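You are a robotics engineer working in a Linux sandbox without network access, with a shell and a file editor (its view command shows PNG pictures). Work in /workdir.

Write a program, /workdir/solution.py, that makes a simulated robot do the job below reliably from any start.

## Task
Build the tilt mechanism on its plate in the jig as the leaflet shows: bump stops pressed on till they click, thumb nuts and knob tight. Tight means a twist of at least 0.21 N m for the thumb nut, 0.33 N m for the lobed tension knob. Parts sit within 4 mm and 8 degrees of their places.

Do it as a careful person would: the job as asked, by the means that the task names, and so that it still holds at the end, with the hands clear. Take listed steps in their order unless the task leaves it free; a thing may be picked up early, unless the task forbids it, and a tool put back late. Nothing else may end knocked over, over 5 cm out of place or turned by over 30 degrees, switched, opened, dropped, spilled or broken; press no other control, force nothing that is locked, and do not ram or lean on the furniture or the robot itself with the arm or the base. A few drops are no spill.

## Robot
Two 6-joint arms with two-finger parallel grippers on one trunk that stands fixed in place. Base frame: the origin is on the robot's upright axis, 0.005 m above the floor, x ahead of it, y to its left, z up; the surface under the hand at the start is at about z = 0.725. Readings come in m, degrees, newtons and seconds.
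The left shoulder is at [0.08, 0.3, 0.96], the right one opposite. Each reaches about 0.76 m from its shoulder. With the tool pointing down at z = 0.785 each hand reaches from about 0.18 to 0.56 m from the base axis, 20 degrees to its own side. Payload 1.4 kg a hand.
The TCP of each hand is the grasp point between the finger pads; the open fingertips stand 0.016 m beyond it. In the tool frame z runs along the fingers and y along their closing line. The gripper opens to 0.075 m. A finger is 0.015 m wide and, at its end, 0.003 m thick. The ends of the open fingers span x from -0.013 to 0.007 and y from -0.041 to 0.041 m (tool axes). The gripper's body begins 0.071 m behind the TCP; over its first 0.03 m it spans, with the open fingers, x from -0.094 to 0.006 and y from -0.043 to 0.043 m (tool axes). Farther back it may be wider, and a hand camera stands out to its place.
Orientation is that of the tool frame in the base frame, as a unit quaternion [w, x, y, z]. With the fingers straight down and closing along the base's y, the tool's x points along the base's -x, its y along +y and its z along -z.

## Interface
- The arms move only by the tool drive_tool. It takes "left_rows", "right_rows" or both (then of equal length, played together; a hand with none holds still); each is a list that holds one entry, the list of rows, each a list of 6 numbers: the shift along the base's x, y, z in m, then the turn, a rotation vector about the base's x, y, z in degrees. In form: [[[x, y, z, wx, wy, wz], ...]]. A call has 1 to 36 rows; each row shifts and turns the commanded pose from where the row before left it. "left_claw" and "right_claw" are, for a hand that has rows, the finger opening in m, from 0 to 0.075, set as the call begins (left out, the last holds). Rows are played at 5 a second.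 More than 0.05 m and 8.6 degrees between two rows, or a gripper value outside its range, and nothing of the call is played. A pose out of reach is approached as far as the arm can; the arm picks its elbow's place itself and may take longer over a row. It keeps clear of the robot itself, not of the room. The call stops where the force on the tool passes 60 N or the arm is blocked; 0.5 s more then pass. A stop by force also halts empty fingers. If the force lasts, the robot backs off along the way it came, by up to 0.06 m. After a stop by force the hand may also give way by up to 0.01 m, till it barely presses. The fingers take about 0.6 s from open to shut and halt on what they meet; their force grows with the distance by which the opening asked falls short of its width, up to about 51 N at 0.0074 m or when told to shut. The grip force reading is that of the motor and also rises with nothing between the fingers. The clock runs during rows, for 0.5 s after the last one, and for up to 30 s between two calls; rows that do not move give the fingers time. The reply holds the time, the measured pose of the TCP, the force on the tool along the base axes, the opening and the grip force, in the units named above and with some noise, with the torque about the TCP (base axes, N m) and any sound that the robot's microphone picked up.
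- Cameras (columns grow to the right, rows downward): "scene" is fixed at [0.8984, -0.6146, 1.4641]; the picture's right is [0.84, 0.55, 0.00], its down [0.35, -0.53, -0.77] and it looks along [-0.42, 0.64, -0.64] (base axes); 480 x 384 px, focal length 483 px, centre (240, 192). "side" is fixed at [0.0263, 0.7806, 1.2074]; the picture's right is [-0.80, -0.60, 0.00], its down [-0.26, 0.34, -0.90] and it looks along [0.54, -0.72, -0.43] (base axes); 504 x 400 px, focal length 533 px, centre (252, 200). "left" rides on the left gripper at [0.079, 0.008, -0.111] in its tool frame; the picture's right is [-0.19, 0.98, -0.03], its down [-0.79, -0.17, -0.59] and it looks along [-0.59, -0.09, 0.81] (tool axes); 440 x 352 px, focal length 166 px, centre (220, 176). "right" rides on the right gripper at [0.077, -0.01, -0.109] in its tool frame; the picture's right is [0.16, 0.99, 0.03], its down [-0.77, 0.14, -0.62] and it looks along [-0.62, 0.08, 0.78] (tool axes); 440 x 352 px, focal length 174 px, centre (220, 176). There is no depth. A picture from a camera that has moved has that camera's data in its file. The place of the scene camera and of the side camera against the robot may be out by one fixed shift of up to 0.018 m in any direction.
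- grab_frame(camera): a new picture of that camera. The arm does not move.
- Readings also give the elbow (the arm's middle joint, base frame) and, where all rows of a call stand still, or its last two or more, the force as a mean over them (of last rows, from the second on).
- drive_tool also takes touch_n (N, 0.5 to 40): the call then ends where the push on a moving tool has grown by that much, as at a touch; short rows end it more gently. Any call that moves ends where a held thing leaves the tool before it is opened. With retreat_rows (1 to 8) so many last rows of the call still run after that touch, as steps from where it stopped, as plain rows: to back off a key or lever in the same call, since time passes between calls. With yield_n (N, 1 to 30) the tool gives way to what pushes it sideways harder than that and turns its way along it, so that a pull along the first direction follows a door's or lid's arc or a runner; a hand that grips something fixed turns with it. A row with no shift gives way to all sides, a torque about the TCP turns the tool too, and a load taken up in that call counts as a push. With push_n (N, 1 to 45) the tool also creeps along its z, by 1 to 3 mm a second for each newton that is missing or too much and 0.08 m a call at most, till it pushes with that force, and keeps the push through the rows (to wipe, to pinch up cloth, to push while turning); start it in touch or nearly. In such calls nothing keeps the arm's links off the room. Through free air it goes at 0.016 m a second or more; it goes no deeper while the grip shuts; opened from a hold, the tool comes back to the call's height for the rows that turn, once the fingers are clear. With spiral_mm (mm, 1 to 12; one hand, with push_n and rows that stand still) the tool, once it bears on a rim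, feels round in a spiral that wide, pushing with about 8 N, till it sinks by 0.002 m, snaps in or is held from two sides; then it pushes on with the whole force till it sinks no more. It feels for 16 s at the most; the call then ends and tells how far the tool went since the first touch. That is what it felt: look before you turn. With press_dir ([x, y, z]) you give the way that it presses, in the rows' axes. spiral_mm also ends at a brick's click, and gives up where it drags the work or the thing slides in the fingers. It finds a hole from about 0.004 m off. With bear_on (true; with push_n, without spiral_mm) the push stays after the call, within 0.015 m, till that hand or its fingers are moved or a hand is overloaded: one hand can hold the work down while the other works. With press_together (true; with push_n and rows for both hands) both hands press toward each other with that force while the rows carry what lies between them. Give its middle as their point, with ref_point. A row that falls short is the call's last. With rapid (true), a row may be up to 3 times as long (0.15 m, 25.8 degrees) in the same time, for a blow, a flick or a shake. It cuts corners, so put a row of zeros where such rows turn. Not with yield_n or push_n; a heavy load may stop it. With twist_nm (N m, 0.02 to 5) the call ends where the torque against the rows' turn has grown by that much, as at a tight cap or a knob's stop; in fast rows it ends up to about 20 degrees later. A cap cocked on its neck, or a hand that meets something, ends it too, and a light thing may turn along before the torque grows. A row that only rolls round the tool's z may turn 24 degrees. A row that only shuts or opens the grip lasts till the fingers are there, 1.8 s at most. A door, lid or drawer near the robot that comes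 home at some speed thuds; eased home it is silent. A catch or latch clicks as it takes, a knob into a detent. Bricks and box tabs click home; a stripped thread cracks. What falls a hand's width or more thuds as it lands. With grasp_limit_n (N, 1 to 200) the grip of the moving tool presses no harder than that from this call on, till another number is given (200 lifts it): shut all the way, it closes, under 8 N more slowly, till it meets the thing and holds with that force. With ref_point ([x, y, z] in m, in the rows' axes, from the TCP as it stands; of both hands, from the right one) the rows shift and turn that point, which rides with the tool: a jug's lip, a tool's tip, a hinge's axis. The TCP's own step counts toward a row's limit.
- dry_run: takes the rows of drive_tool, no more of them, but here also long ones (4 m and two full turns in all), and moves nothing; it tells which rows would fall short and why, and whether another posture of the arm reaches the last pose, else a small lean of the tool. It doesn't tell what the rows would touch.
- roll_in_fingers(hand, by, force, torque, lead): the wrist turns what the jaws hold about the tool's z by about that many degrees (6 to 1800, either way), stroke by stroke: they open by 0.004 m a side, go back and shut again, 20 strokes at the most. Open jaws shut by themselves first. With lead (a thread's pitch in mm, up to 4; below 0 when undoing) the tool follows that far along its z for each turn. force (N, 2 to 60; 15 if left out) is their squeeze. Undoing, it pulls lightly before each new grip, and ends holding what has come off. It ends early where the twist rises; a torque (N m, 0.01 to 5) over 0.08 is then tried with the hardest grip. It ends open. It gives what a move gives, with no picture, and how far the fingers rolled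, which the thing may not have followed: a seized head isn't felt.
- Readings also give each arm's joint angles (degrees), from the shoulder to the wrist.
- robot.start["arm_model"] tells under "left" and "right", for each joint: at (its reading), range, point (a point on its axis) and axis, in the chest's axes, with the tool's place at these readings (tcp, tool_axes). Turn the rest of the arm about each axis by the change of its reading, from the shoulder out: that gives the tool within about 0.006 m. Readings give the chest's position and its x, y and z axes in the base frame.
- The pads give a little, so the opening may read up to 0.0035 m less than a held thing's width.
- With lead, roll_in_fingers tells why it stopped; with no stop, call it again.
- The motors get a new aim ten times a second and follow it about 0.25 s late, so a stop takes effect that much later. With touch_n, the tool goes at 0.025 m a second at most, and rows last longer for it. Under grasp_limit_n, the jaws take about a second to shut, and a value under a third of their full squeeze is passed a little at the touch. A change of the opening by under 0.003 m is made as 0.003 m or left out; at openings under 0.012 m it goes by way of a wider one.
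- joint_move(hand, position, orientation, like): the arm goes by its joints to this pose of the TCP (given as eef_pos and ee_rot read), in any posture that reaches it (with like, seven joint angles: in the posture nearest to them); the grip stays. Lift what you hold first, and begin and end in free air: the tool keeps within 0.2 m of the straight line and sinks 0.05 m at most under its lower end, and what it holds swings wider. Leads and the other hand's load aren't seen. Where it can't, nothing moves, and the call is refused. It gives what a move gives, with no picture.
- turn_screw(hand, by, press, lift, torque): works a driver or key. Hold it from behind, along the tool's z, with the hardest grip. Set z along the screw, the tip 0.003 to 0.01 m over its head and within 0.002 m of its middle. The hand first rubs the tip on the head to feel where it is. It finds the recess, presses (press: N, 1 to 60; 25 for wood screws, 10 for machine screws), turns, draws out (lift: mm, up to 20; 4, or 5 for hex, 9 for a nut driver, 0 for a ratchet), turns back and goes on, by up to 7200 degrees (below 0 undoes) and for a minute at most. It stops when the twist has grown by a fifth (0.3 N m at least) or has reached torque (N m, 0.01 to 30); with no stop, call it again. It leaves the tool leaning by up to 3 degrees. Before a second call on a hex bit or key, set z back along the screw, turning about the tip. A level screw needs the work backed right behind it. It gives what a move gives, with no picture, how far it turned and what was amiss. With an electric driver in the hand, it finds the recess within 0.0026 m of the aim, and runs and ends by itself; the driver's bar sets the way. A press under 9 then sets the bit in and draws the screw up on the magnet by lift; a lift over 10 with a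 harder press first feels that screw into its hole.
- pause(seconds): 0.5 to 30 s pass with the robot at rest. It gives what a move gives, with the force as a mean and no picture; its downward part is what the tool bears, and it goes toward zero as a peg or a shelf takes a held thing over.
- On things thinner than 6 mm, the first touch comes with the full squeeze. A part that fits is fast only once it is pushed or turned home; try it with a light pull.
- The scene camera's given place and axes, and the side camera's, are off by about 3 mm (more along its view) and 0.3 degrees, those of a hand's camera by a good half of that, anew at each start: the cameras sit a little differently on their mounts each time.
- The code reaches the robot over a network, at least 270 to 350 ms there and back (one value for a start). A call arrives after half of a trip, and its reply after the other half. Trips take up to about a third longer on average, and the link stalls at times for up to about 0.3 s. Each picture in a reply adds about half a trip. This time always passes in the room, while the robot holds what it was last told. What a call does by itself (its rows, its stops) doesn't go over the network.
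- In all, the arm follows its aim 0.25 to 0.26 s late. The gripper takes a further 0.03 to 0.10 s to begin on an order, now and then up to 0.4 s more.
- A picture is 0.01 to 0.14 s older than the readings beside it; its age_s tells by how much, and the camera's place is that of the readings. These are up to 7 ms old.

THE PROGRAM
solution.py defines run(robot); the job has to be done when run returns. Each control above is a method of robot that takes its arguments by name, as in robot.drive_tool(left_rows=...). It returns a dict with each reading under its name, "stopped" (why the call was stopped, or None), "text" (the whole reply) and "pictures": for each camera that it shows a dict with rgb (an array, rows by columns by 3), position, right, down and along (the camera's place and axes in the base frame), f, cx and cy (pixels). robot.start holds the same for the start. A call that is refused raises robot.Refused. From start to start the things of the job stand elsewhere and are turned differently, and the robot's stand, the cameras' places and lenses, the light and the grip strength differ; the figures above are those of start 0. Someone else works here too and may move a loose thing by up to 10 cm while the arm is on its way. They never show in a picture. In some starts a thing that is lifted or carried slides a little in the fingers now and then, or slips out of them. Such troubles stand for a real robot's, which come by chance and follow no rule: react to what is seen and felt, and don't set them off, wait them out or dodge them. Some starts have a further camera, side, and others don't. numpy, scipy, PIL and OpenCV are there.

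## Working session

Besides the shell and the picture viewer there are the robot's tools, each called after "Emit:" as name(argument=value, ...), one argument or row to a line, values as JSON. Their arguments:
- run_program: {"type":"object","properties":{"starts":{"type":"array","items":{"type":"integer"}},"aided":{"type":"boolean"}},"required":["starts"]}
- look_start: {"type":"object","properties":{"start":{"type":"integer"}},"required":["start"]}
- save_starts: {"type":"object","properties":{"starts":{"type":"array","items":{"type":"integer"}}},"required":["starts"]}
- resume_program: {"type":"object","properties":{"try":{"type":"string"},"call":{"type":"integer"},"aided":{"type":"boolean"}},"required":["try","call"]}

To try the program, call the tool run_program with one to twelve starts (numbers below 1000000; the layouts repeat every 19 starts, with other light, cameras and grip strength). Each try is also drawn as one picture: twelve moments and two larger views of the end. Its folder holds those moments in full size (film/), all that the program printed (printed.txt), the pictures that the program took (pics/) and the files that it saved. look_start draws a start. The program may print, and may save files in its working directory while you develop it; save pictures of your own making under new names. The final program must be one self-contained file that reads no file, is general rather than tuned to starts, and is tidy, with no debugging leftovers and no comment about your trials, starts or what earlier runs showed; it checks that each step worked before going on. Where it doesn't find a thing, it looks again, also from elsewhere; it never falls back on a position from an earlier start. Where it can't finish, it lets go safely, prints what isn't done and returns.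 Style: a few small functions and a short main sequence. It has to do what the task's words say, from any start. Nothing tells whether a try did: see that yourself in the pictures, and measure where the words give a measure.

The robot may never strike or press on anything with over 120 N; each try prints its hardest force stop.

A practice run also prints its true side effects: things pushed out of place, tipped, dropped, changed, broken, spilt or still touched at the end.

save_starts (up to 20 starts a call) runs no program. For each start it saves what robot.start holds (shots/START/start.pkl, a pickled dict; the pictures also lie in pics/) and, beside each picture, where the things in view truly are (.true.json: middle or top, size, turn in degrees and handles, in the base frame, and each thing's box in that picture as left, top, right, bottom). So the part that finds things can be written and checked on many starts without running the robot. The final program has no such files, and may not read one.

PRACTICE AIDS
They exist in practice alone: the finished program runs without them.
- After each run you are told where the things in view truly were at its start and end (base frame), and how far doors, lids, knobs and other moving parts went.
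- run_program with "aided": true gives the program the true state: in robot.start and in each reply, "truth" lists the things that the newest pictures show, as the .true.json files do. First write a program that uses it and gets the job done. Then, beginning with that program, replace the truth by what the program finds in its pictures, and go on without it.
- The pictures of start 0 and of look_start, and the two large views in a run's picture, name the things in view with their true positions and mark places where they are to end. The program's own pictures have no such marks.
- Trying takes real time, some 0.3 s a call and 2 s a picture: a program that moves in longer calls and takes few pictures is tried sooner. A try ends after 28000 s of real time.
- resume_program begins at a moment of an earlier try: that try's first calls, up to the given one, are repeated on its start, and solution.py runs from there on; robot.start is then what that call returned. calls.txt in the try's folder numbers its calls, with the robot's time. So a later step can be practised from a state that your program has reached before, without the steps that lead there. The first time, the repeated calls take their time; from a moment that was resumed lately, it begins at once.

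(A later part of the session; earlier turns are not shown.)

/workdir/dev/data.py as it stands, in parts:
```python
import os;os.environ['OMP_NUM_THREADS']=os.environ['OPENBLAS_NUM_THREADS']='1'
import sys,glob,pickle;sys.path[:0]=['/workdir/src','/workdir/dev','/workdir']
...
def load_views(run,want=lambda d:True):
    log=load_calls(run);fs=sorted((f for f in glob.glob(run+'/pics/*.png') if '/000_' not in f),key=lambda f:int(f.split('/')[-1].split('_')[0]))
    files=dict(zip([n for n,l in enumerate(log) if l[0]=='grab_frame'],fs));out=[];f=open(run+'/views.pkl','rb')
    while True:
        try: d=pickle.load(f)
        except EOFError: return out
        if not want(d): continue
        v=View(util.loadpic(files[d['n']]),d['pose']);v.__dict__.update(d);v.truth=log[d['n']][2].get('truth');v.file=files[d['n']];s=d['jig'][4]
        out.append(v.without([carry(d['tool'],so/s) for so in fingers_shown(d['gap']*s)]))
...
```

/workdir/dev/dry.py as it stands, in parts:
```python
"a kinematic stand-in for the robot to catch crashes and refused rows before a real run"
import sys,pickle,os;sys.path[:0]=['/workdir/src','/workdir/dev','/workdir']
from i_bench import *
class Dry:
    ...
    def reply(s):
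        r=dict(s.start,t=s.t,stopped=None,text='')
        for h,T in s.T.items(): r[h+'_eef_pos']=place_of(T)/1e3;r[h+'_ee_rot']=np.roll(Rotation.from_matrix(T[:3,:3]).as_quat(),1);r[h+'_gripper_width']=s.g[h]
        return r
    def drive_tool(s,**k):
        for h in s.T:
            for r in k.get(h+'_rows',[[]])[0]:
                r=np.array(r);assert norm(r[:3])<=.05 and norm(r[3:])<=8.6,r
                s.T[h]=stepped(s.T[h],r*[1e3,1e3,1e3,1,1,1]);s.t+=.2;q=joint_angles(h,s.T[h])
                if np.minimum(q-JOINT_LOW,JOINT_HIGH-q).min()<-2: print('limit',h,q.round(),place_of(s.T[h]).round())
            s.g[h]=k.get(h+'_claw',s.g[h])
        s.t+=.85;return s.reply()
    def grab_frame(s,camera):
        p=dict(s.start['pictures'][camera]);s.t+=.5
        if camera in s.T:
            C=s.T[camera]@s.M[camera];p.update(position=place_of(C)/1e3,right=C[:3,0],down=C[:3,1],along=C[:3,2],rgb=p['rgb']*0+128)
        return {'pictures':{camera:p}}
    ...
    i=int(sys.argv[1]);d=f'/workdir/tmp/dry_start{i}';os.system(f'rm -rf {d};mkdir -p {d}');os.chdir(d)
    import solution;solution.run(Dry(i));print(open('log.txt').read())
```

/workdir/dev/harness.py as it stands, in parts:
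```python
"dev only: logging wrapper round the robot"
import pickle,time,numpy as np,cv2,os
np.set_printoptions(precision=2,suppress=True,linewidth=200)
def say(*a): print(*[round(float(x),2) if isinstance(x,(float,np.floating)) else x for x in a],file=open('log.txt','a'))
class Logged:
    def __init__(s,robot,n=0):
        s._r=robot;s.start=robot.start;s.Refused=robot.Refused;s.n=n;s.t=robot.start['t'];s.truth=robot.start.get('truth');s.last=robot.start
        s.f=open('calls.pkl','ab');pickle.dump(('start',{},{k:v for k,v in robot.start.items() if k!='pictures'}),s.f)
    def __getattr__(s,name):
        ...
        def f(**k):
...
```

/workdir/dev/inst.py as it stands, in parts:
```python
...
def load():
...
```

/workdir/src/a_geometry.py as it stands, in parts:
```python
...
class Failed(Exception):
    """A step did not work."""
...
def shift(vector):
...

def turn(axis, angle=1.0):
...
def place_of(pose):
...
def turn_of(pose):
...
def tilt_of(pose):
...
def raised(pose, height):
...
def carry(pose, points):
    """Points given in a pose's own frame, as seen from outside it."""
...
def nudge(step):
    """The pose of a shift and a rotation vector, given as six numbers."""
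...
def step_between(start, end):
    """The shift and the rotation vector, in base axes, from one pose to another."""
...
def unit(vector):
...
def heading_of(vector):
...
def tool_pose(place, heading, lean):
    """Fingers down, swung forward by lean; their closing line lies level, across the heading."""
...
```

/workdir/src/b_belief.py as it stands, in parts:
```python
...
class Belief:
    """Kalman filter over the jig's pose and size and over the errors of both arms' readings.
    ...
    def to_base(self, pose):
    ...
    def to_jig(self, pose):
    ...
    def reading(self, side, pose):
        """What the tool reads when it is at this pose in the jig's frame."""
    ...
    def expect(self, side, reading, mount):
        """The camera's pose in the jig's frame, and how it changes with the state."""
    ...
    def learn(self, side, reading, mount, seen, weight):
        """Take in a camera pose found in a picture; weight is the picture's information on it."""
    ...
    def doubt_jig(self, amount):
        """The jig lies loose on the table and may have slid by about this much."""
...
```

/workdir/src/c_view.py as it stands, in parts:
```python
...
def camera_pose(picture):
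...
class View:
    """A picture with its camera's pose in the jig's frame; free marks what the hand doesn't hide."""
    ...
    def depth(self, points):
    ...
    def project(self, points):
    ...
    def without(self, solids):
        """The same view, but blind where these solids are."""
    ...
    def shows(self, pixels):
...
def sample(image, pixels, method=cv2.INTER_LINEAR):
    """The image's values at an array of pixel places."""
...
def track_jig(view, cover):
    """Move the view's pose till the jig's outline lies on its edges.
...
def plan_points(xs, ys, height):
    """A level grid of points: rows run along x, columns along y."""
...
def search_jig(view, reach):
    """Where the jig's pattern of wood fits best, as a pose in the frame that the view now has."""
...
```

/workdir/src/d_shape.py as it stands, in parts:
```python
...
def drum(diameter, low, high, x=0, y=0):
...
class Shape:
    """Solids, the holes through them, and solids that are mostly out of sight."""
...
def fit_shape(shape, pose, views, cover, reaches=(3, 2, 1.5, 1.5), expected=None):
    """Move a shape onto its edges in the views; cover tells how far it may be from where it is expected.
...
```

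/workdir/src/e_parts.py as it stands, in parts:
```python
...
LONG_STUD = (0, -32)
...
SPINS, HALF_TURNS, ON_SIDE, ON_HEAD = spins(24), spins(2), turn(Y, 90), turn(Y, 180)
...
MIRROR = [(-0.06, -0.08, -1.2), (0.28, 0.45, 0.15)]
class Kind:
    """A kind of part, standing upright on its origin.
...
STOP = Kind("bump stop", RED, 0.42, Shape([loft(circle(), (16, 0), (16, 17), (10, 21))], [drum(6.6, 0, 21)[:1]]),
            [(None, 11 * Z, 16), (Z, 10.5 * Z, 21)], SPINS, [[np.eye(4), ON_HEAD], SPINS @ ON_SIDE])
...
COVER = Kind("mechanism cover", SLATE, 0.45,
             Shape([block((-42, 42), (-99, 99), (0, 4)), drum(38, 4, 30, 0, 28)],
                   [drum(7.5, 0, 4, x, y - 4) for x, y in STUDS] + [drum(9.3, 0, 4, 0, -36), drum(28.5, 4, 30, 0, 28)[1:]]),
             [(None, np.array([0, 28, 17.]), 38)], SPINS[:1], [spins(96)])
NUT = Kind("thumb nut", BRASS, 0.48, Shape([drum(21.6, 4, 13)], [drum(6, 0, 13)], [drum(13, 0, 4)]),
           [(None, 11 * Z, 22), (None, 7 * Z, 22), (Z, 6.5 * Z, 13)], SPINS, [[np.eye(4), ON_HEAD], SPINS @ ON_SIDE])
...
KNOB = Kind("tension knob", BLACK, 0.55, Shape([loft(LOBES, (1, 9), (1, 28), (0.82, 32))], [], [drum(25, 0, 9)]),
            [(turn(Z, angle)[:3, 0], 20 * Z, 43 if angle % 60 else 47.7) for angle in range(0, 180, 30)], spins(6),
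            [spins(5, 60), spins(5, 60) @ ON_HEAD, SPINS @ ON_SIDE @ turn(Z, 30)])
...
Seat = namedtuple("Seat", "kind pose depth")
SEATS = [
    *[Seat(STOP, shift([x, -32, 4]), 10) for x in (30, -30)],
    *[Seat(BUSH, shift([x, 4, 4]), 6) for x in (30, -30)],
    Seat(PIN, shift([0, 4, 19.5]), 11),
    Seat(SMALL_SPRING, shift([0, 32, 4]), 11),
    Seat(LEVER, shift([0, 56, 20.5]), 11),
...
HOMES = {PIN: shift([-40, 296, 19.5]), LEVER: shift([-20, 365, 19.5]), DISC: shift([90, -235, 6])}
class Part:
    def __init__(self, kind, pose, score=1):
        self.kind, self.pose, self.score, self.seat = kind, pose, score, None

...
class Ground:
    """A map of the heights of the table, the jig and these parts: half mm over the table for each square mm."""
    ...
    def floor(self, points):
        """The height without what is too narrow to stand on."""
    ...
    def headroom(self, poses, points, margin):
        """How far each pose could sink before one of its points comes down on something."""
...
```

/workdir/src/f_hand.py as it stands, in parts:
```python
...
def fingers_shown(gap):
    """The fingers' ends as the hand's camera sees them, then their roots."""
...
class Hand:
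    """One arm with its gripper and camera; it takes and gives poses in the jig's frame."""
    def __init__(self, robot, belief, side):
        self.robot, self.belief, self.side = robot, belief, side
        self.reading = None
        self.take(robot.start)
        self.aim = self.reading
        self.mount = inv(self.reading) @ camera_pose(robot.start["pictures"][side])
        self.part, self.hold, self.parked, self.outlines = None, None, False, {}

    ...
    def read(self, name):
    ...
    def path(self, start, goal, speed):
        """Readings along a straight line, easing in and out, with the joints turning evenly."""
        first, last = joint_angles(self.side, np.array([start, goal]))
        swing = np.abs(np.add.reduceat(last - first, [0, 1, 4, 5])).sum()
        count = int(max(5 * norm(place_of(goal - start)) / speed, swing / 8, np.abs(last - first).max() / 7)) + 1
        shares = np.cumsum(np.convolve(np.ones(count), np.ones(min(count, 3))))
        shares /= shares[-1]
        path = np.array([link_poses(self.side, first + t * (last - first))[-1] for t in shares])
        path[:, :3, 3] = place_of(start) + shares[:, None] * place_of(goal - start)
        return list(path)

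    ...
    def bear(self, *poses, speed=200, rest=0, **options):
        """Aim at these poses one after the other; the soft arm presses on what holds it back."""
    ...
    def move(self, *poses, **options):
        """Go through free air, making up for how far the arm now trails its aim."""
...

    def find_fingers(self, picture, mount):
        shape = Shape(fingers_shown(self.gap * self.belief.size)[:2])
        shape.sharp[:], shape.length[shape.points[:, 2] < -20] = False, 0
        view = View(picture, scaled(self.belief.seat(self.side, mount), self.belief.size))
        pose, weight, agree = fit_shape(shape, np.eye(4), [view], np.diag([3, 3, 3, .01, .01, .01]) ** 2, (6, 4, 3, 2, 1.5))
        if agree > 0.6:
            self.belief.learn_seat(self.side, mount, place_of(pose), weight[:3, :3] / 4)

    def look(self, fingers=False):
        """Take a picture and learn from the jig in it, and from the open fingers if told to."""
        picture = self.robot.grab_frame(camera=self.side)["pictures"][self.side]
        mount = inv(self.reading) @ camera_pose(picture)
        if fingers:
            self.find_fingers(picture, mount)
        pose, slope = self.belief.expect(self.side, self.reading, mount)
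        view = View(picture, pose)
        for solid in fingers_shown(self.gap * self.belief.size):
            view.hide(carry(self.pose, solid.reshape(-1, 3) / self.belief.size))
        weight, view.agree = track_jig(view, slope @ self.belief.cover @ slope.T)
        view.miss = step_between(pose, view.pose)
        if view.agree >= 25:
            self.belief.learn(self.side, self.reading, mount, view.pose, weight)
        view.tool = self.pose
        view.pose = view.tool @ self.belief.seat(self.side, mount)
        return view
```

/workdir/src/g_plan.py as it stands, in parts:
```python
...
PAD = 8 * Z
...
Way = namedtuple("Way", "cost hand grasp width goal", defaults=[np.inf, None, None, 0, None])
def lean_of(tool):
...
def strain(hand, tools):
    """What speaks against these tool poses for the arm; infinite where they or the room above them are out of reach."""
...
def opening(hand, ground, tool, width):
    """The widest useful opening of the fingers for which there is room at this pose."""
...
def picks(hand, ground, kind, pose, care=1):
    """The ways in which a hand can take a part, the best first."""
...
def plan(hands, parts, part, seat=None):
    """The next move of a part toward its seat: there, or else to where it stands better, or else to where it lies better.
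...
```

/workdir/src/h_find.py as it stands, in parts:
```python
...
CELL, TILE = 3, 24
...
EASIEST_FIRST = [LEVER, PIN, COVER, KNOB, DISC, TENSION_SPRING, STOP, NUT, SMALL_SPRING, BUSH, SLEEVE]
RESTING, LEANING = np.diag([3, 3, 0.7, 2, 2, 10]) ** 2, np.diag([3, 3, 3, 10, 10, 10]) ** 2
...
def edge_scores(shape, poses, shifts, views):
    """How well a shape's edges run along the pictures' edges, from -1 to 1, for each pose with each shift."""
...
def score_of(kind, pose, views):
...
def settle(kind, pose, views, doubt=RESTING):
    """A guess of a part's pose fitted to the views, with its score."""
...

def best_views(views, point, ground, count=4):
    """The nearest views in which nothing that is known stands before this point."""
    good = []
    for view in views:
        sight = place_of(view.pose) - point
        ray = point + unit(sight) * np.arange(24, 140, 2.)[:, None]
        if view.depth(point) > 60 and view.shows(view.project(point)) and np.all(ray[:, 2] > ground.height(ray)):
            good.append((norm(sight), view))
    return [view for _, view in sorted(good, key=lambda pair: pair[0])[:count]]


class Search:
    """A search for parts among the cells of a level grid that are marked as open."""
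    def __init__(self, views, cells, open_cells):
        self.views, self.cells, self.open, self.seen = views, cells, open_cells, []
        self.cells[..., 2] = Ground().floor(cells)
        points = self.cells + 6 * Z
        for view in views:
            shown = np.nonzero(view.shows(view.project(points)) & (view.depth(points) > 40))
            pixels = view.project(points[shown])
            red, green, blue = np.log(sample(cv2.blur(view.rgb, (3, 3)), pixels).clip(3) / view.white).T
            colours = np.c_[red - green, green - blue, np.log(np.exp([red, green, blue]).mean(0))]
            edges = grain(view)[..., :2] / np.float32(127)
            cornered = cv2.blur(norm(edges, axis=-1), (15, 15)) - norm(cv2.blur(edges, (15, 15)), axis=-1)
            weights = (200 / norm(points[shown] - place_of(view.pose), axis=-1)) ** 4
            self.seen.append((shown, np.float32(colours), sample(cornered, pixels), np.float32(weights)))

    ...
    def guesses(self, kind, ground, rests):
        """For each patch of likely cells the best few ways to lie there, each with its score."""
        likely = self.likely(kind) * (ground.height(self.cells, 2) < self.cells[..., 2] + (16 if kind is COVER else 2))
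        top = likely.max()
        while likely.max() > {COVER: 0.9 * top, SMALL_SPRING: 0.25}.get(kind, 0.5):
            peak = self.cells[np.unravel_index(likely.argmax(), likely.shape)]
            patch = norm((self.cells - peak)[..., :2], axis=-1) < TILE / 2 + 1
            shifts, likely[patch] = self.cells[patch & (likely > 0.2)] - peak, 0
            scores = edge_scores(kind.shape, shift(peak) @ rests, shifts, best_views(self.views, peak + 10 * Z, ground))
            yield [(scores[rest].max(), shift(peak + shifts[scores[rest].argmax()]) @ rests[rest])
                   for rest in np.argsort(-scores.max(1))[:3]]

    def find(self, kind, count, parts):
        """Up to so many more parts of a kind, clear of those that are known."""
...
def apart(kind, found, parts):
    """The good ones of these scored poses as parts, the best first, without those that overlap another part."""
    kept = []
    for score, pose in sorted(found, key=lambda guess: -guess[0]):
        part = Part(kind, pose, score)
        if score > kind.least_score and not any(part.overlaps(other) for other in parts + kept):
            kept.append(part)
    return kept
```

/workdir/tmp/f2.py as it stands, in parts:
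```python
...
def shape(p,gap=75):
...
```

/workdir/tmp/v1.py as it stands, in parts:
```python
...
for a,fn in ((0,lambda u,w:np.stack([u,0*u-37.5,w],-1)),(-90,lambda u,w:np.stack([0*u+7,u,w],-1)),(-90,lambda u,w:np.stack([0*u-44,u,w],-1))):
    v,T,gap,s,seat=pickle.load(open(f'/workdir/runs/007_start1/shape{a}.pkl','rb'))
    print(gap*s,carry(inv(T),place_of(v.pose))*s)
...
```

View /workdir/start0/pics/000_scene.png

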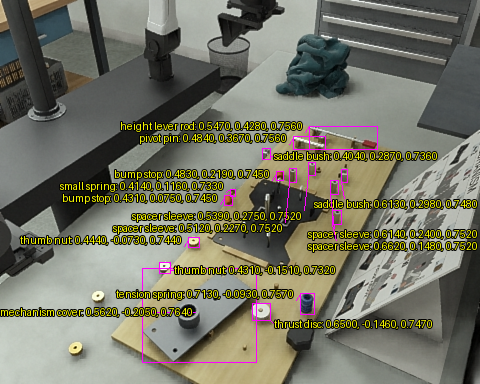

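```bash
cd /workdir && git init -q 2>/dev/null; python - <<'E'
import re
s=open('src/f_hand.py').read()
i=s.index('    def look(self, fingers=False):')
s=s[:i]+'''    def look(self, clutter):
        """Take a picture and learn from the open fingers in it, and from the jig where the clutter leaves it free."""
        picture = self.robot.grab_frame(camera=self.side)["pictures"][self.side]
        belief, mount = self.belief, inv(self.reading) @ camera_pose(picture)
        if self.gap > 65:
            self.find_fingers(picture, mount)
        pose, slope = belief.expect(self.side, self.reading, mount)
        fingers = [carry(self.pose, solid / belief.size) for solid in fingers_shown(self.gap * belief.size)]
        view = View(picture, pose).without(fingers)
        seen, cover = view.without(clutter), slope @ belief.cover @ slope.T
        weight, view.agree = track_jig(seen, cover + slope[:, :4] @ np.diag([4, 4, 0, 0.3]) @ slope[:, :4].T)
        miss = view.miss = step_between(pose, seen.pose)
        if view.agree >= 25:
            if miss @ inv(np.eye(6) + weight @ cover) @ weight @ miss > 40:
                belief.doubt_jig(norm(miss[:2]))
            belief.learn(self.side, self.reading, mount, seen.pose, weight)
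        view.hand, view.pose = self, self.pose @ belief.seat(self.side, mount)
        return view
'''
s=s.replace('''    def find_fingers(self''','''    def home_in(self, goal, within=0.7, tries=4, **options):
        """Move to a pose again and again till the arm comes to rest close to it."""
        for _ in range(tries):
            self.move(goal, speed=60, **options)
            if norm(step_between(self.pose, goal) * [1, 1, 0.6, 0.4, 0.4, 0.4]) < within:
                break

    def find_fingers(self''')
s=s.replace("self.part, self.hold, self.parked, self.outlines = None, None, False, {}","self.part, self.hold, self.white, self.parked, self.outlines = None, None, None, False, {}")
open('src/f_hand.py','w').write(s)
s=open('src/h_find.py').read()
s=s.replace("view.white","view.hand.white").replace("{COVER: 0.9 * top,","{COVER: 0.8 * top,")
s=s.replace('''def best_views(''','''def locate(part, views, reach=9):
    """A part's pose and score in new views, near where it was thought to be."""
    kind, poses = part.kind, part.pose[None]
    if kind not in (COVER, *HOMES):
        poses = np.r_[poses, shift([*part.middle[:2], Ground().floor(part.middle)]) @ kind.rests]
    steps = np.linspace(-reach, reach, 2 * reach // 2 + 1)
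    shifts = plan_points(steps, steps, 0).reshape(-1, 3)
    scores = edge_scores(kind.shape, poses, shifts, views)
    guesses = [part.pose] + [shift(shifts[scores[i].argmax()]) @ poses[i] for i in np.argsort(-scores.max(1))[:3]]
    found = [settle(kind, pose, views) for pose in guesses]
    return max(found, key=lambda guess: guess[0] + 0.12 * (abs(guess[1][2, 2] - part.pose[2, 2]) < 0.2) + upright_bonus(guess[1]))


def upright_bonus(pose):
    return 0.06 * (tilt_of(pose) < 10)


def best_views(''')
s=s.replace("sorted(found, key=lambda guess: -guess[0]):","sorted(found, key=lambda guess: -guess[0] - upright_bonus(guess[1])):")
open('src/h_find.py','w').write(s)
s=open('src/e_parts.py').read()
s=s.replace("self.kind, self.pose, self.score, self.seat = kind, pose, score, None","self.kind, self.pose, self.score, self.fitted = kind, pose, score, False")
open('src/e_parts.py','w').write(s)
E
cat > src/i_bench.py <<'E'
from h_find import *
# ---------------------------------------------------------------- moving about the bench

# Tool poses for a look round: x and y in the base frame, heading, lean and roll, for the left hand.
STATIONS = [(320, 300, 0, -15, 0), (360, 460, 30, 15, 100), (560, 420, 15, 30, 100), (640, 420, 10, 40, 100),
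            (520, 420, 15, 15, 100), (520, 300, 0, 0, 100), (520, 140, -20, 15, 70), (600, 260, -5, 30, 0),
            (600, 100, -20, 30, -100), (480, 100, -25, 0, -100), (280, 140, -35, -15, -70), (320, 180, -25, -15, -35),
            (360, 220, -15, -15, -35)]
PARKING = (270, 430, 30, 0, 0)
TABLE_EDGE, WIDE_OPEN, HOVER = 190, 99, 40


class Bench:
    """The hands, the parts as far as they are known, and the pictures that still hold."""

    def __init__(self, robot):
        self.belief, self.parts, self.views = Belief(), [], []
        self.hands = [Hand(robot, self.belief, side) for side in ("left", "right")]
        scene = robot.start["pictures"]["scene"]
        found = self.belief.to_base(search_jig(View(scene, self.belief.to_jig(camera_pose(scene))), 200))
        self.belief.mean[:4] = np.r_[place_of(found), turn_of(found)[2]]
        self.home = None

    def ground(self, *without):
        return Ground([part for part in self.parts if part not in without])

    def station(self, hand, x, y, heading, lean, roll, height=135):
        sign = 1 if hand.side == "left" else -1
        pose = tool_pose([x, sign * y, self.belief.mean[2] + height], sign * heading, lean) @ turn(Z, sign * roll)
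        return self.belief.to_jig(pose)

    def park(self, hand):
        if not hand.parked:
            self.cross(hand, self.station(hand, *PARKING, height=190))
        hand.parked = True

    def travel(self, hand, goal, gap=None):
        """Cross over to a goal, with the other hand out of the way."""
        self.park(self.hands[hand is self.hands[0]])
        self.cross(hand, goal, gap)
        hand.parked = False

    def cross(self, hand, goal, gap=None):
        """Go up as far as needed, across, and down to the goal."""
        start, points = hand.pose, np.concatenate(hand.points(min(max(hand.gap, gap or 0), 80)))[::2]
        if hand.part:
            points = np.r_[points, carry(hand.hold, hand.part.kind.shape.points)]
        path = self.belief.to_jig(np.array(hand.path(*self.belief.to_base(np.array([start, goal])), 50)))
        height = np.max(path[:, 2, 3] - self.ground(hand.part).headroom(path, points, 14)) + 15
        up, down = height - start[2, 3], height - goal[2, 3]
        if up > 3:
            hand.move(raised(start, up))
        hand.move(*[raised(goal, down)] * int(down > 3), goal, gap=gap)

    def look(self, hand):
        if hand.part:
            hand.part.pose = hand.pose @ hand.hold
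        view = hand.look(sum([part.solids for part in self.parts if part.fitted or part is hand.part], []))
        self.views = self.views[-60:] + [view]
        return view

    def survey(self):
        """Look the whole bench over with both hands, and find the loose parts anew."""
        self.views = []
        for hand in self.hands:
            for station in STATIONS:
                self.travel(hand, self.station(hand, *station), WIDE_OPEN)
                self.look(hand)
            if hand.white is None:
                table = plan_points(np.arange(-230, -150, 10.), np.arange(-400, 400, 10.), TABLE).reshape(-1, 3)
                hand.white = np.median(np.concatenate([
                    sample(view.rgb, view.project(table))[view.shows(view.project(table)) & (view.depth(table) > 30)]
                    for view in self.views if view.hand is hand]), 0)
        if self.home is None:
            self.home = self.belief.to_base(np.eye(4))
        self.parts = [part for part in self.parts if part.fitted]
        self.search(self.views)

    def search(self, views):
        """Find what is missing, in front of the leaflet and on the table."""
        cells = plan_points(np.arange(-380, 430, CELL), np.arange(-600, 600, CELL), 0)
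        base = carry(self.belief.to_base(np.eye(4)), cells * self.belief.size)
        x, y, _ = np.moveaxis(carry(inv(self.home), base) / self.belief.size, -1, 0)
        search = Search(views, cells, (base[..., 0] > TABLE_EDGE) & (x < np.where(np.abs(y) < 245, 220, 290)) & (np.abs(y) < 520))
        for kind in EASIEST_FIRST:
            missing = sum(seat.kind is kind for seat in SEATS) - sum(part.kind is kind for part in self.parts)
            if missing:
                self.parts += search.find(kind, missing, self.parts)
E
cat > src/j_work.py <<'E'
from i_bench import *
# ---------------------------------------------------------------- handling

HANDLE = Kind("long stud", MIRROR, 0, Shape([drum(8, 0, 99)]), [(None, 62 * Z, 8)], SPINS, [SPINS[:1]])


def slide_jig(bench, handle, targets):
    """Take the jig by a handle and slide it over the table till its origin has been at each target in the base frame."""
    belief = bench.belief

    def way_to(target):
        return place_of(belief.to_jig(shift([*target, belief.mean[2]])))

    ground = bench.ground()
    ways = sum([picks(hand, ground, handle.kind, handle.pose) for hand in bench.hands], [])
    way = min(ways, key=lambda way: way.cost + sum(strain(way.hand, shift(way_to(target)) @ way.grasp) for target in targets))
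    hand, gap = way.hand, way.width + 24
    bench.travel(hand, raised(way.grasp, 50), gap)
    bench.look(hand)
    hand.move(way.grasp, speed=80)
    bench.look(hand)
    hand.home_in(way.grasp, 1.5)
    hand.bear(rest=3, gap=0)
    for target in targets:
        for _ in range(5):
            step, before = way_to(target), belief.to_base(hand.pose)
            if norm(step) < 6:
                break
            hand.bear(shift(step) @ belief.tool(hand.side, hand.aim), speed=30, rest=2)
            belief.mean[:2] += place_of(belief.to_base(hand.pose) - before)[:2]
            belief.doubt_jig(2 + norm(step) / 20)
            bench.look(hand)
        hand.bear(hand.pose, speed=60)
    hand.bear(rest=2, gap=gap)
    hand.move(raised(hand.pose, 60), speed=100)
    belief.doubt_jig(3)
    bench.look(hand)


def feel_hold(bench, hand):
    """Look how the part sits in the fingers; it can slide between the pads, most of all downward."""
    view, tool, kind = bench.look(hand), hand.pose, hand.part.kind
    start = tool @ hand.hold
    steps = np.r_[np.diag([0.6, 0.3, 0.4, 0.5, 1.5, 0.5]), [np.r_[-tool[2, :3], 0, 0, 0]]]
    spread = step_between(start, np.array([tool @ shift(PAD) @ nudge(step) @ shift(-PAD) @ hand.hold for step in steps]))
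    pose, _, agree = fit_shape(kind.shape, start, [view], spread.T @ spread)
    hand.hold = inv(tool) @ pose
    return score_of(kind, pose, [view]), agree


def take(bench, way, part):
    """Find a part under the hand, take it the planned way and lift it a little."""
    hand, kind, ground = way.hand, part.kind, bench.ground(part)
    gap = opening(hand, ground, way.grasp, way.width)
    bench.travel(hand, raised(way.grasp, HOVER), gap)
    before, views = part.pose, [bench.look(hand)]
    part.score, part.pose = locate(part, views)
    if part.score < 0.6 * kind.least_score:
        bench.parts.remove(part)
        raise Failed(f"the {kind.name} is not where it was")
    slip = part.middle - carry(before, kind.middle)
    axes = [2] if kind.round else [0, 1, 2]
    if norm(slip) > 6 or np.abs(np.sum(part.pose[:3, axes] * before[:3, axes], 0)).min() < 0.99:
        raise Failed(f"the {kind.name} lies otherwise than thought")
    grasp = shift(slip * [1, 1, 0]) @ way.grasp
    hand.move(raised(grasp, 22), speed=80)
    hand.move(raised(grasp, 6), speed=60)
    views.append(bench.look(hand))
    part.score, part.pose = settle(kind, part.pose, views)
    grasp = shift((part.middle - carry(before, kind.middle)) * [1, 1, 0]) @ way.grasp
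    hand.home_in(grasp, 1)
    hand.bear(rest=4, gap=0)
    if not -5 < hand.gap - way.width < 2.5:
        hand.bear(rest=2, gap=gap)
        hand.move(raised(hand.pose, HOVER), speed=80)
        raise Failed(f"the {kind.name} is not between the fingers")
    hand.part, hand.hold = part, centred(inv(hand.pose) @ part.pose, inv(way.grasp) @ before, kind)
    hand.move(raised(hand.pose, 25), speed=50)
    feel_hold(bench, hand)


def centred(hold, planned, kind):
    """The hold once the pads have drawn the part to their middle and squared it up."""
    pad = carry(inv(planned), PAD)
    line = hold[:3, :3] @ planned[1, :3]
    if kind.round and abs(planned[1, 2]) < 0.5:
        line = unit(Y - hold[1, 2] * hold[:3, 2])
    square = turn(np.degrees(np.cross(line * np.sign(line[1]), Y)))
    at = carry(hold, pad)
    return shift(at * [1, 0, 1]) @ square @ shift(-at) @ hold


def let_go(bench, hand, width):
    """Open the fingers and rise from the part."""
    part = hand.part
    part.pose = hand.pose @ hand.hold
    hand.bear(rest=3, gap=width + 8)
    hand.part = None
    hand.bear(raised(hand.pose, 25), speed=50)
    hand.move(raised(hand.pose, HOVER - 25), gap=width + 24)


def set_aside(bench, way):
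    """Put the held part down on its spot."""
    hand, part = way.hand, way.hand.part
    bench.travel(hand, raised(way.goal @ inv(hand.hold), 20))
    feel_hold(bench, hand)
    tool = way.goal @ inv(hand.hold)
    hand.home_in(raised(tool, 4), 1.5)
    hand.bear(raised(tool, -1.5), speed=15)
    let_go(bench, hand, way.width)
    middle = part.middle
    rests = shift([*middle[:2], Ground().floor(middle)]) @ part.kind.rests
    part.pose = rests[np.argmax(rests[:, :3, 2] @ part.pose[:3, 2] + 0.5 * rests[:, :3, 0] @ part.pose[:3, 0])]
    part.score, part.pose = locate(part, [bench.look(hand)])


def height_over(hand, goal):
    return (hand.pose @ hand.hold)[2, 3] - goal[2, 3]


def enter(bench, hand, goal, depth):
    """Bring the held part down over the rim of its seat, which is so far above the goal."""
    for attempt in range(6):
        feel_hold(bench, hand)
        tool = goal @ inv(hand.hold)
        hand.home_in(raised(tool, depth + 3), 0.6)
        hand.bear(raised(tool, depth - 7), speed=12, rest=1)
        if height_over(hand, goal) < depth - 3:
            return
        if attempt < 2:
            angles = np.arange(1, 33) * 45
            ring = carry(turn(Z, angles), [X])[:, 0] * np.minimum(angles / 300, 4)[:, None]
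            hand.follow([hand.belief.reading(hand.side, shift(offset) @ raised(tool, depth - 7)) for offset in [*ring, 0 * X]])
        else:
            hand.follow([hand.aim] * 3, push_n=8, spiral_mm=4, press_dir=[0, 0, -1])
            hand.aim = hand.reading
        if height_over(hand, goal) < depth - 3:
            return
        hand.bear(raised(tool, depth + 8), speed=40)
    raise Failed(f"the {hand.part.kind.name} does not go on")


def insert(bench, way, seat):
    """Put the held part on its seat."""
    hand, part = way.hand, way.hand.part
    bench.travel(hand, raised(way.goal @ inv(hand.hold), seat.depth + 15))
    enter(bench, hand, way.goal, seat.depth)
    if part.kind is COVER:
        hand.bear(raised(way.goal @ inv(hand.hold), 20), speed=30)
        enter(bench, hand, way.goal, 13)
    tool = way.goal @ inv(hand.hold)
    if part.kind in (NUT, KNOB):
        screw(bench, hand, way)
    else:
        hand.bear(raised(tool, -5), speed=25, rest=1)
        if part.kind is STOP:
            for force in (15, 30, 45):
                hand.follow([hand.aim] * 10, push_n=force, press_dir=[0, 0, -1])
                if "click" in hand.reply["text"]:
                    break
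            hand.aim = hand.reading
        feel_hold(bench, hand)
        hand.bear(hand.pose, speed=25)
    let_go(bench, hand, way.width)
    part.fitted = True
    part.score, part.pose = settle(part.kind, way.goal, [bench.look(hand)], LEANING)


def screw(bench, hand, way):
    raise Failed("no screwing yet")
E
cat > dev/exp.py <<'E'
"dev only: tracing, checkpoints"
import os;os.environ['OMP_NUM_THREADS']=os.environ['OPENBLAS_NUM_THREADS']='1'
import sys,glob,time,copyreg,functools,traceback,resource;sys.path[:0]=['/workdir/src','/workdir/dev']
import importlib
MODS=[importlib.import_module(os.path.basename(f)[:-3]) for f in sorted(glob.glob('/workdir/src/*.py'))]
globals().update({k:v for k,v in vars(MODS[-1]).items() if not k.startswith('__')})
from harness import *
cv2.setNumThreads(1)
BYNAME={k.name:k for k in vars(MODS[-1]).values() if isinstance(k,Kind)}
def kind_named(n): return BYNAME[n]
copyreg.pickle(Kind,lambda k:(kind_named,(k.name,)))
G=dict(robot=None,bench=None,depth=0,stack=[])
def short(x):
    if isinstance(x,Part): return '%s%s t%.0f h%.0f s%.2f'%(x.kind.name.split()[-1],x.middle.round(1),tilt_of(x.pose),heading_of(x.pose[:3,2 if 20<tilt_of(x.pose)<160 else 0]),x.score)
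    if isinstance(x,Way): return 'Way(none)' if not x.hand else 'Way(%s c%.1f w%.0f at%s lean%.0f hd%.0f%s)'%(x.hand.side,x.cost,x.width,place_of(x.grasp).round(),lean_of(x.grasp)*-np.sign(x.grasp[2,0]+1e-9),heading_of(x.grasp[:3,1])-90,'' if x.goal is None else ' ->%s t%.0f'%(place_of(x.goal).round(),tilt_of(x.goal)))
    if isinstance(x,Seat): return 'Seat(%s %s)'%(x.kind.name,place_of(x.pose))
    if isinstance(x,Kind): return x.name
    if isinstance(x,Hand): return x.side
    if isinstance(x,np.ndarray): return '%s t%.1f'%(place_of(x).round(1),tilt_of(x)) if x.shape==(4,4) else str(x.round(2)) if x.size<8 else ''
    if isinstance(x,(float,np.floating)): return '%.2f'%x
    if isinstance(x,(tuple,list)): return '('+' '.join(map(short,x))+')' if len(x)<5 else ''
    return '' if isinstance(x,(Bench,View,Ground)) else str(x)
def log(*a): say('%4d %5.0f '%(G['robot'].n,G['robot'].t)+' '*G['depth']+' '.join(map(short,a)))
def wrap(f,name,entry=True):
    @functools.wraps(f)
    def g(*a,**k):
        if entry: log('>',name,*a)
        G['depth']+=1;G['stack'].append(name)
        try: r=f(*a,**k)
        except Failed as e: log('! FAILED',name,e);raise
        finally: G['depth']-=1;G['stack'].pop()
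        if r is not None: log('<',name,r)
        return r
    return g
def patch(name,g):
    for m in MODS:
        if name in vars(m): setattr(m,name,g)
    globals()[name]=g
for n,f in list(vars(MODS[-1]).items()):
    if callable(f) and getattr(f,'__module__','')[:2] in('j_','k_','l_') and not isinstance(f,type) and type(f).__name__=='function' and n not in('centred','height_over','run'): patch(n,wrap(f,n))
for n in('plan','locate'): patch(n,wrap(globals()[n],n,False))
_look=Hand.look
def look(h,*a,**k):
    v=_look(h,*a,**k);B=G['bench']
    pickle.dump(dict(n=h.robot.n,side=h.side,pose=v.pose,tool=h.pose,gap=h.gap,agree=v.agree,jig=h.belief.mean[:5].copy(),tag='/'.join(G['stack']),miss=v.miss,t=h.robot.t,
                     part=h.part and h.part.kind.name,hold=h.hold,parts=[(p.kind.name,p.pose,p.fitted) for p in B.parts] if B else []),open('views.pkl','ab'))
    if 'survey' not in G['stack']: log('look',v.agree,v.miss)
    return v
Hand.look=look
_follow=Hand.follow
def follow(h,path,gap=None,**k):
    goal=h.belief.tool(h.side,path[-1] if path else h.aim)
    try: return _follow(h,path,gap,**k)
    finally:
        if 'survey' not in G['stack'] or h.reply['stopped']:
            log(h.side[0],'%dr'%len(path),place_of(h.pose).round(1),'err',step_between(goal,h.pose).round(1),'F',h.read('force').round(),'gap %.1f'%h.gap,
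                *(['part',h.pose@h.hold] if h.part else []),k or '',(h.reply['stopped'] or '')[:150],*[l for l in h.reply['text'].split('\n') if not l.startswith(('left','right','t:','chest','truth','stopped'))])
Hand.follow=follow
_survey=wrap(Bench.survey,'survey')
def survey(B,*a):
    _survey(B,*a);log('agree',str([int(v.agree) for v in B.views]),B.belief.mean[:5])
    for p in B.parts:
        if not p.fitted: log('  found',p)
Bench.survey=survey
def which(): return int(os.getcwd().split('start')[-1])
def checkpoint(B,tag,**more):
    r=G['robot'];vs=B.views
    for h in B.hands: h.robot=None;h.outlines={}
    B.views=[];pickle.dump((B,r.n,more),open('ck_%s.pkl'%tag,'wb'));B.views=vs
    for h in B.hands: h.robot=r
    log('== checkpoint',tag,'cpu %.0f rss %d'%(time.process_time(),resource.getrusage(resource.RUSAGE_SELF).ru_maxrss/1000))
def begin(robot,ck=None):
    n=0
    if ck: B,n,more=pickle.load(open('/workdir/runs/'+ck+'.pkl','rb'))
    G['robot']=r=Logged(robot,n)
    if ck:
        for h in B.hands: h.robot=r
    else: B=Bench(r)
    G['bench']=B
    return B
E
cat > solution.py <<'E'
import sys;sys.path.insert(0,'/workdir/dev')
from exp import *
def move_part(B,part,seat):
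    way,last=plan(B.hands,B.parts,part,seat)
    if not way.hand: raise Failed('no way')
    take(B,way,part)
    try:
        if last and seat: insert(B,way,seat)
        else: set_aside(B,way)
    except Failed:
        if way.hand.part: let_go(B,way.hand,way.width)
        raise
def run(robot):
    B=begin(robot)
    try:
        B.survey();checkpoint(B,'survey')
        for part in list(B.parts):
            for _ in range(3):
                if part in B.parts and part.kind.round and 20<tilt_of(part.pose)<160:
                    try: move_part(B,part,None)
                    except Failed as e: log('FAIL',e)
        checkpoint(B,'stood')
        y=np.clip(B.belief.mean[1],-30,30)
        slide_jig(B,Part(HANDLE,shift([*LONG_STUD,0])),[(378,y),(405,y)])
        B.survey();checkpoint(B,'pulled')
        for i,seat in enumerate(SEATS[:12]):
            for _ in range(4):
                loose=[p for p in B.parts if p.kind is seat.kind and not p.fitted]
                if not loose: log('MISSING',seat);break
                part=max(loose,key=lambda p:p.score+upright_bonus(p.pose))
                try: move_part(B,part,seat)
                except Failed as e: log('FAIL',e)
                if part.fitted: log('FITTED',part,step_between(seat.pose,part.pose));break
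            checkpoint(B,'s%d'%i)
        for h in B.hands: B.park(h)
    except Exception: say(traceback.format_exc());print(traceback.format_exc()[-600:])
E
sed -i 's/from i_bench import \*/from i_bench import */' dev/dry.py; timeout 300 python dev/dry.py 0 2>&1 | tail -40
```

```text
  60   101  l 1r [ -2.5 -30.9  69.5] err [ 0. -0.  0. -0. -0. -0.] F [ 0.  0. -0.] gap 32.0   
  61   103  l 3r [ -2.5 -30.9  69.5] err [ 0.  0.  0. -0. -0. -0.] F [ 0.  0. -0.] gap 0.0   
  62   110  l 32r [-170.9  -67.6   69.5] err [ 0.  0. -0. -0. -0. -0.] F [ 0.  0. -0.] gap 0.0   
  63   110  look 0 [ 0.  0.  0.  0.  0. -0.]
  64   112  l 1r [ -2.5 -30.9  69.5] err [ 0.  0.  0. -0. -0. -0.] F [ 0.  0. -0.] gap 0.0   
  65   114  l 9r [ 25.9 -32.9  69.5] err [-0.  0. -0. -0. -0. -0.] F [ 0.  0. -0.] gap 0.0   
  66   114  look 0 [ 0.  0.  0.  0.  0. -0.]
  67   116  l 1r [ -2.5 -30.9  69.5] err [-0.  0.  0. -0. -0. -0.] F [ 0.  0. -0.] gap 0.0   
  68   117  l 2r [ -2.5 -30.9  69.5] err [-0.  0.  0. -0. -0. -0.] F [ 0.  0. -0.] gap 32.0   
  69   119  l 5r [ -2.5 -30.9 129.5] err [-0. -0.  0.  0.  0.  0.] F [ 0.  0. -0.] gap 32.0   
  70   119  look 0 [ 0.  0.  0. -0.  0.  0.]
  70   119 > survey 
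 123   209 agree [0, 0, 0, 0, 0, 0, 0, 0, 0, 0, 0, 0, 0, 0, 0, 0, 0, 0, 0, 0, 0, 0, 0, 0, 0, 0] [405.    30.   740.     4.     0.95]
 123   209 == checkpoint pulled cpu 6 rss 198
 123   209 MISSING Seat(bump stop [ 30. -32.   4.])
 123   209 == checkpoint s0 cpu 6 rss 198
 123   209 MISSING Seat(bump stop [-30. -32.   4.])
 123   209 == checkpoint s1 cpu 6 rss 198
 123   209 MISSING Seat(saddle bush [30.  4.  4.])
 123   209 == checkpoint s2 cpu 6 rss 198
 123   209 MISSING Seat(saddle bush [-30.   4.   4.])
 123   209 == checkpoint s3 cpu 6 rss 198
 123   209 MISSING Seat(pivot pin [ 0.   4.  19.5])
 123   209 == checkpoint s4 cpu 6 rss 198
 123   209 MISSING Seat(small spring [ 0. 32.  4.])
 123   209 == checkpoint s5 cpu 6 rss 198
 123   209 MISSING Seat(height lever rod [ 0.  56.  20.5])
 123   209 == checkpoint s6 cpu 6 rss 198
 123   209 MISSING Seat(spacer sleeve [28. 88.  4.])
 123   209 == checkpoint s7 cpu 6 rss 198
 123   209 MISSING Seat(spacer sleeve [-28.  88.   4.])
 123   209 == checkpoint s8 cpu 6 rss 198
 123   209 MISSING Seat(spacer sleeve [ 28. -80.   4.])
 123   209 == checkpoint s9 cpu 6 rss 198
 123   209 MISSING Seat(spacer sleeve [-28. -80.   4.])
 123   209 == checkpoint s10 cpu 6 rss 198
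 123   209 MISSING Seat(mechanism cover [ 0.  4. 34.])
 123   209 == checkpoint s11 cpu 6 rss 198
 124   213 r 14r [-175.5 -473.1  200. ] err [ 0.  0.  0. -0.  0. -0.] F [-0. -0.  0.] gap 78.9   
```

```bash
cd /workdir && python - <<'E'
s=open('dev/dry.py').read()
s=s.replace("import solution;solution.run(Dry(i));print(open('log.txt').read())",'''import solution,exp
    D=[pickle.load(open(f'/workdir/tmp/parts_{t}.pkl','rb'))[i] for t in('survey','survey2')]
    def search(B,views):
        j,L=D[B.belief.mean[0]<450]
        if B.belief.mean[0]>450: B.belief.mean[:5]=j
        for n,p in L:
            k=exp.BYNAME[n]
            if sum(q.kind is k for q in B.parts)<sum(s.kind is k for s in SEATS): B.parts.append(Part(k,p))
    Bench.search=search;loc=exp.locate;tk=exp.take;R=Dry(i)
    exp.patch('locate',lambda p,v,*a:(loc(p,v,*a),(.6,p.pose))[1]);st=exp.settle;exp.patch('settle',lambda k,p,v,*a:(st(k,p,v,*a),(.6,p))[1])
    def take(B,way,part):
        R.w=way.width*B.belief.size/1e3;r=tk(B,way,part);R.w=0;return r
    exp.patch('take',take);solution.take=take
    solution.run(R);print(open('log.txt').read())''')
s=s.replace("s.g[h]=k.get(h+'_claw',s.g[h])","s.g[h]=k.get(h+'_claw',s.g[h]) or getattr(s,'w',0)")
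s=s.replace("    def grab_frame","    def pause(s,seconds): s.t+=seconds;return s.reply()\n    def grab_frame")
open('dev/dry.py','w').write(s)
E
timeout 500 python dev/dry.py 4 > tmp/dry.txt 2>&1; grep -v -E "^ +[0-9]+ +[0-9]+ +(l|r|look) " tmp/dry.txt | grep -E "limit|FAIL|FITTED|Trace|Error|File|checkp|plan" | cut -c1-220 | head -60; tail -5 tmp/dry.txt
```

```text
    B.survey();checkpoint(B,'survey')
  File "/workdir/dev/exp.py", line 61, in survey
  File "/workdir/dev/exp.py", line 29, in g
  File "/workdir/src/i_bench.py", line 77, in survey
  File "/workdir/dev/dry.py", line 33, in search
TypeError: list indices must be integers or slices, not numpy.bool
Traceback (most recent call last):
  File "/workdir/solution.py", line 16, in run
    B.survey();checkpoint(B,'survey')
  File "/workdir/dev/exp.py", line 61, in survey
  File "/workdir/dev/exp.py", line 29, in g
  File "/workdir/src/i_bench.py", line 77, in survey
  File "/workdir/dev/dry.py", line 33, in search
TypeError: list indices must be integers or slices, not numpy.bool
    j,L=D[B.belief.mean[0]<450]
        ~^^^^^^^^^^^^^^^^^^^^^^
TypeError: list indices must be integers or slices, not numpy.bool
```

```bash
cd /workdir && sed -i 's/D\[B.belief.mean\[0\]<450\]/D[int(B.belief.mean[0]<450)]/' dev/dry.py; timeout 500 python dev/dry.py 4 > tmp/dry.txt 2>&1; grep -v -E "^ +[0-9]+ +[0-9]+ +(l|r|look) " tmp/dry.txt | grep -E "limit|FAIL|FITTED|Trace|Error|File|checkp|plan" | cut -c1-220 | head -70; tail -5 tmp/dry.txt
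```

```text
limit right [26. 76. 17. 87.  0. 74.] [502. -40. 832.]
limit right [27. 77. 14. 89.  0. 67.] [497. -34. 832.]
limit right [28. 77. 14. 89.  0. 60.] [492. -29. 832.]
limit right [29. 78. 14. 89.  0. 53.] [487. -24. 832.]
limit right [30. 78. 14. 89.  0. 46.] [482. -18. 832.]
limit right [31. 78. 14. 89.  0. 39.] [477. -13. 832.]
limit right [33. 78. 14. 88.  0. 33.] [472.  -7. 832.]
limit right [34. 78. 14. 88.  0. 26.] [467.  -2. 832.]
limit right [35. 78. 14. 88.  0. 20.] [462.   3. 832.]
limit right [37. 78. 14. 88.  0. 13.] [457.   9. 832.]
limit right [38. 78. 14. 88.  0.  6.] [452.  14. 832.]
limit right [40. 78. 14. 88.  0. -0.] [447.  20. 832.]
limit right [41. 78. 14. 88.  0. -7.] [442.  25. 832.]
limit right [ 42.  78.  14.  88.   0. -13.] [437.  30. 832.]
limit right [ 44.  78.  14.  88.   0. -20.] [432.  36. 832.]
limit right [ 45.  78.  14.  89.   0. -26.] [427.  41. 832.]
limit right [ 46.  78.  14.  89.   0. -33.] [422.  47. 832.]
limit right [ 48.  78.  14.  89.   0. -40.] [417.  52. 832.]
limit right [ 49.  78.  14.  89.   0. -46.] [412.  57. 832.]
limit right [ 50.  77.  14.  89.   0. -53.] [407.  63. 832.]
limit right [ 51.  75.  18.  87.   0. -60.] [402.  68. 832.]
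limit left [-24.  78.  14.  89.  -3.  53.] [533. 136. 832.]
limit left [-25.  78.  14.  89.  -2.  46.] [528. 126. 832.]
limit left [-25.  78.  14.  89.  -2.  39.] [524. 117. 832.]
limit left [-26.  78.  14.  89.  -2.  33.] [519. 108. 832.]
limit left [-27.  78.  14.  89.  -1.  26.] [515.  99. 832.]
limit left [-27.  78.  14.  88.  -1.  19.] [510.  89. 832.]
limit left [-28.  78.  14.  88.  -1.  12.] [506.  80. 832.]
limit left [-28.  78.  14.  88.  -1.   6.] [501.  71. 832.]
limit left [-29.  78.  14.  88.  -0.  -1.] [496.  61. 832.]
limit left [-29.  78.  14.  88.   0.  -8.] [492.  52. 832.]
limit left [-30.  78.  14.  88.   0. -14.] [487.  43. 832.]
limit left [-30.  78.  14.  88.   1. -21.] [483.  33. 832.]
limit left [-31.  78.  14.  88.   1. -28.] [478.  24. 832.]
limit left [-31.  78.  14.  88.   1. -34.] [474.  15. 832.]
limit left [-32.  78.  14.  88.   1. -41.] [469.   5. 832.]
limit left [-33.  78.  14.  88.   2. -48.] [465.  -4. 832.]
limit left [-33.  78.  14.  88.   2. -55.] [460. -13. 832.]
limit left [-34.  78.  14.  88.   2. -62.] [456. -23. 832.]
limit left [-35.  78.  14.  88.   3. -69.] [451. -32. 832.]
limit left [-39.  73.  14.  93.   4. -97.] [433. -69. 871.]
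  54    90 == checkpoint survey cpu 2 rss 115
  54    90 < plan (Way(left c1.1 w21 at[118. 263.  19.] lean24 hd-3 ->[-191.  140.   -4.] t90) False)
  73   120 < plan (Way(left c5.3 w16 at[-205.  148.    5.] lean44 hd-30 ->[-202.  -66.  -11.] t10) False)
  90   148 < plan (Way(left c4.4 w16 at[-74. 141.  17.] lean48 hd40 ->[-186.  114.  -11.] t7) False)
 109   181 == checkpoint stood cpu 5 rss 147
 179   305 == checkpoint pulled cpu 7 rss 164
 179   305 < plan (Way(right c3.3 w16 at[-17. 221.  17.] lean48 hd63 ->[-95.  -5.   0.] t1) False)
 197   335 < plan (Way(left c4.1 w16 at[118. 267.  19.] lean-24 hd86 ->[115. 267.   1.] t9) False)
 216   372 < plan (Way(right c0.6 w16 at[-95.  -5.  19.] lean-0 hd24 ->[ 30. -32.   4.] t0) True)
 242   417 FITTED stop[ 30.  -32.   14.5] t0 h-30 s0.60 [  0.   0.   0.   0.   0. -30.]
 242   417 == checkpoint s0 cpu 10 rss 173
 242   417 < plan (Way(left c1.1 w21 at[115. 264.  18.] lean4 hd90 ->[-30. -32.   4.] t0) True)
 269   468 FITTED stop[-30.  -32.   14.5] t0 h120 s0.60 [  0.   0.   0.   0.   0. 120.]
 269   468 == checkpoint s1 cpu 10 rss 173
 269   468 < plan (Way(left c0.1 w24 at[-109.  149.   24.] lean4 hd-3 ->[30.  4.  4.] t0) True)
 291   502 FITTED bush[30.  4. 15.] t0 h0 s0.60 [0. 0. 0. 0. 0. 0.]
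 291   502 == checkpoint s2 cpu 11 rss 173
 291   502 < plan (Way(left c0.5 w24 at[-84. 198.  24.] lean-1 hd-61 ->[-155.   25.  -12.] t0) False)
 310   529 < plan (Way(right c0.0 w12 at[-155.   25.   12.] lean-0 hd75 ->[-30.   4.   4.] t0) True)
 332   563 FITTED bush[-30.   4.  15.] t0 h180 s0.60 [  0.   0.   0.   0.   0. 180.]
 332   563 == checkpoint s3 cpu 13 rss 181
 332   563 < plan (Way(left c0.4 w10 at[-45. 296.  28.] lean-0 hd-0 ->[ 0.  4. 20.] t9) True)
 355   597 FITTED pin[ 0.   4.  19.5] t9 h0 s0.60 [ 0.  0.  0. -9.  0.  0.]
 355   597 == checkpoint s4 cpu 13 rss 181
 355   597 < plan (Way(left c0.8 w12 at[-105.   79.   18.] lean-0 hd-144 ->[ 0. 32.  4.] t0) True)
 377   633 FITTED spring[ 0.  32.  11.3] t0 h-150 s0.60 [   0.    0.    0.   -0.   -0. -150.]
 377   633 == checkpoint s5 cpu 14 rss 214
 377   633 < plan (Way(left c0.0 w8 at[ 16. 366.  28.] lean-1 hd0 ->[ 0. 56. 20.] t0) True)
 399   665 FITTED rod[47.  44.2 20.5] t0 h0 s0.60 [0. 0. 0. 0. 0. 0.]
 516   861 FITTED cover[ 0.  4. 49.] t0 h0 s0.60 [0. 0. 0. 0. 0. 0.]
 516   861 == checkpoint s11 cpu 19 rss 214
 517   862 r 3r [ -0.   32.  130.3] err [ 0. -0.  0. -0.  0.  0.] F [0. 0. 0.] gap 62.0   
 518   868 r 23r [-138.4 -447.   193.6] err [ 0. -0.  0. -0.  0.  0.] F [0. 0. 0.] gap 62.0   
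```

```bash
cd /workdir && python - <<'E'
s=open('src/f_hand.py').read()
s=s.replace('''        path[:, :3, 3] = place_of(start) + shares[:, None] * place_of(goal - start)
''','''        straight = slice(0 if norm(place_of(goal - start)[:2]) < 60 else 2, 3)
        path[:, straight, 3] = (place_of(start) + shares[:, None] * place_of(goal - start))[:, straight]
''').replace('"""Readings along a straight line, easing in and out, with the joints turning evenly."""','"""Readings that ease from one to another: the joints turn evenly, but the climb is steady and a short way straight."""')
open('src/f_hand.py','w').write(s)
E
timeout 500 python dev/dry.py 4 > tmp/dry.txt 2>&1; grep -E "limit|FAIL|Trace|Error|File" tmp/dry.txt | cut -c1-220 | head -20; timeout 500 python dev/dry.py 0 > tmp/dry.txt 2>&1; grep -E "limit|FAIL|Trace|Error|File" tmp/dry.txt | cut -c1-220 | head -20; tail -2 tmp/dry.txt
```

```text
limit right [23. 72. 14. 94. -0. 95.] [517. -56. 878.]
limit right [23. 72. 14. 95. -0. 95.] [517. -56. 883.]
limit right [24. 71. 14. 95.  0. 93.] [511. -54. 883.]
limit right [24. 71. 14. 95.  0. 88.] [505. -50. 883.]
limit right [26. 71. 14. 95.  0. 82.] [495. -43. 883.]
limit right [27. 71. 14. 95.  0. 75.] [485. -38. 883.]
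limit right [28. 71. 15. 94.  0. 68.] [476. -33. 883.]
limit right [29. 70. 17. 93.  0. 61.] [467. -29. 883.]
limit right [30. 70. 18. 93.  0. 54.] [459. -25. 883.]
limit right [31. 69. 19. 92.  0. 48.] [452. -22. 883.]
limit right [33. 69. 19. 92.  0. 41.] [445. -19. 883.]
limit right [34. 68. 20. 92.  0. 34.] [438. -17. 883.]
limit right [35. 68. 21. 91.  0. 27.] [433. -14. 883.]
limit right [36. 67. 22. 91.  0. 20.] [428. -12. 883.]
limit right [37. 67. 23. 90.  0. 14.] [423. -10. 883.]
limit left [-39.  73.  15.  92.   4. -97.] [433. -69. 871.]
  90   155 FAIL no way
  90   155 FAIL no way
  90   155 FAIL no way
 178   309 FAIL no way
 178   309 FAIL no way
 178   309 FAIL no way
 178   309 FAIL no way
 178   309 FAIL no way
 178   309 FAIL no way
 178   309 FAIL no way
 262   436 FAIL no way
 262   436 FAIL no way
 262   436 FAIL no way
 262   436 FAIL no way
 284   468 FAIL no way
 284   468 FAIL no way
 284   468 FAIL no way
 284   468 FAIL no way
 284   468 FAIL no way
 284   468 FAIL no way
 313   519 r 24r [-179.1 -451.7  192.6] err [ 0. -0.  0. -0. -0.  0.] F [-0. -0.  0.] gap 62.0   
```

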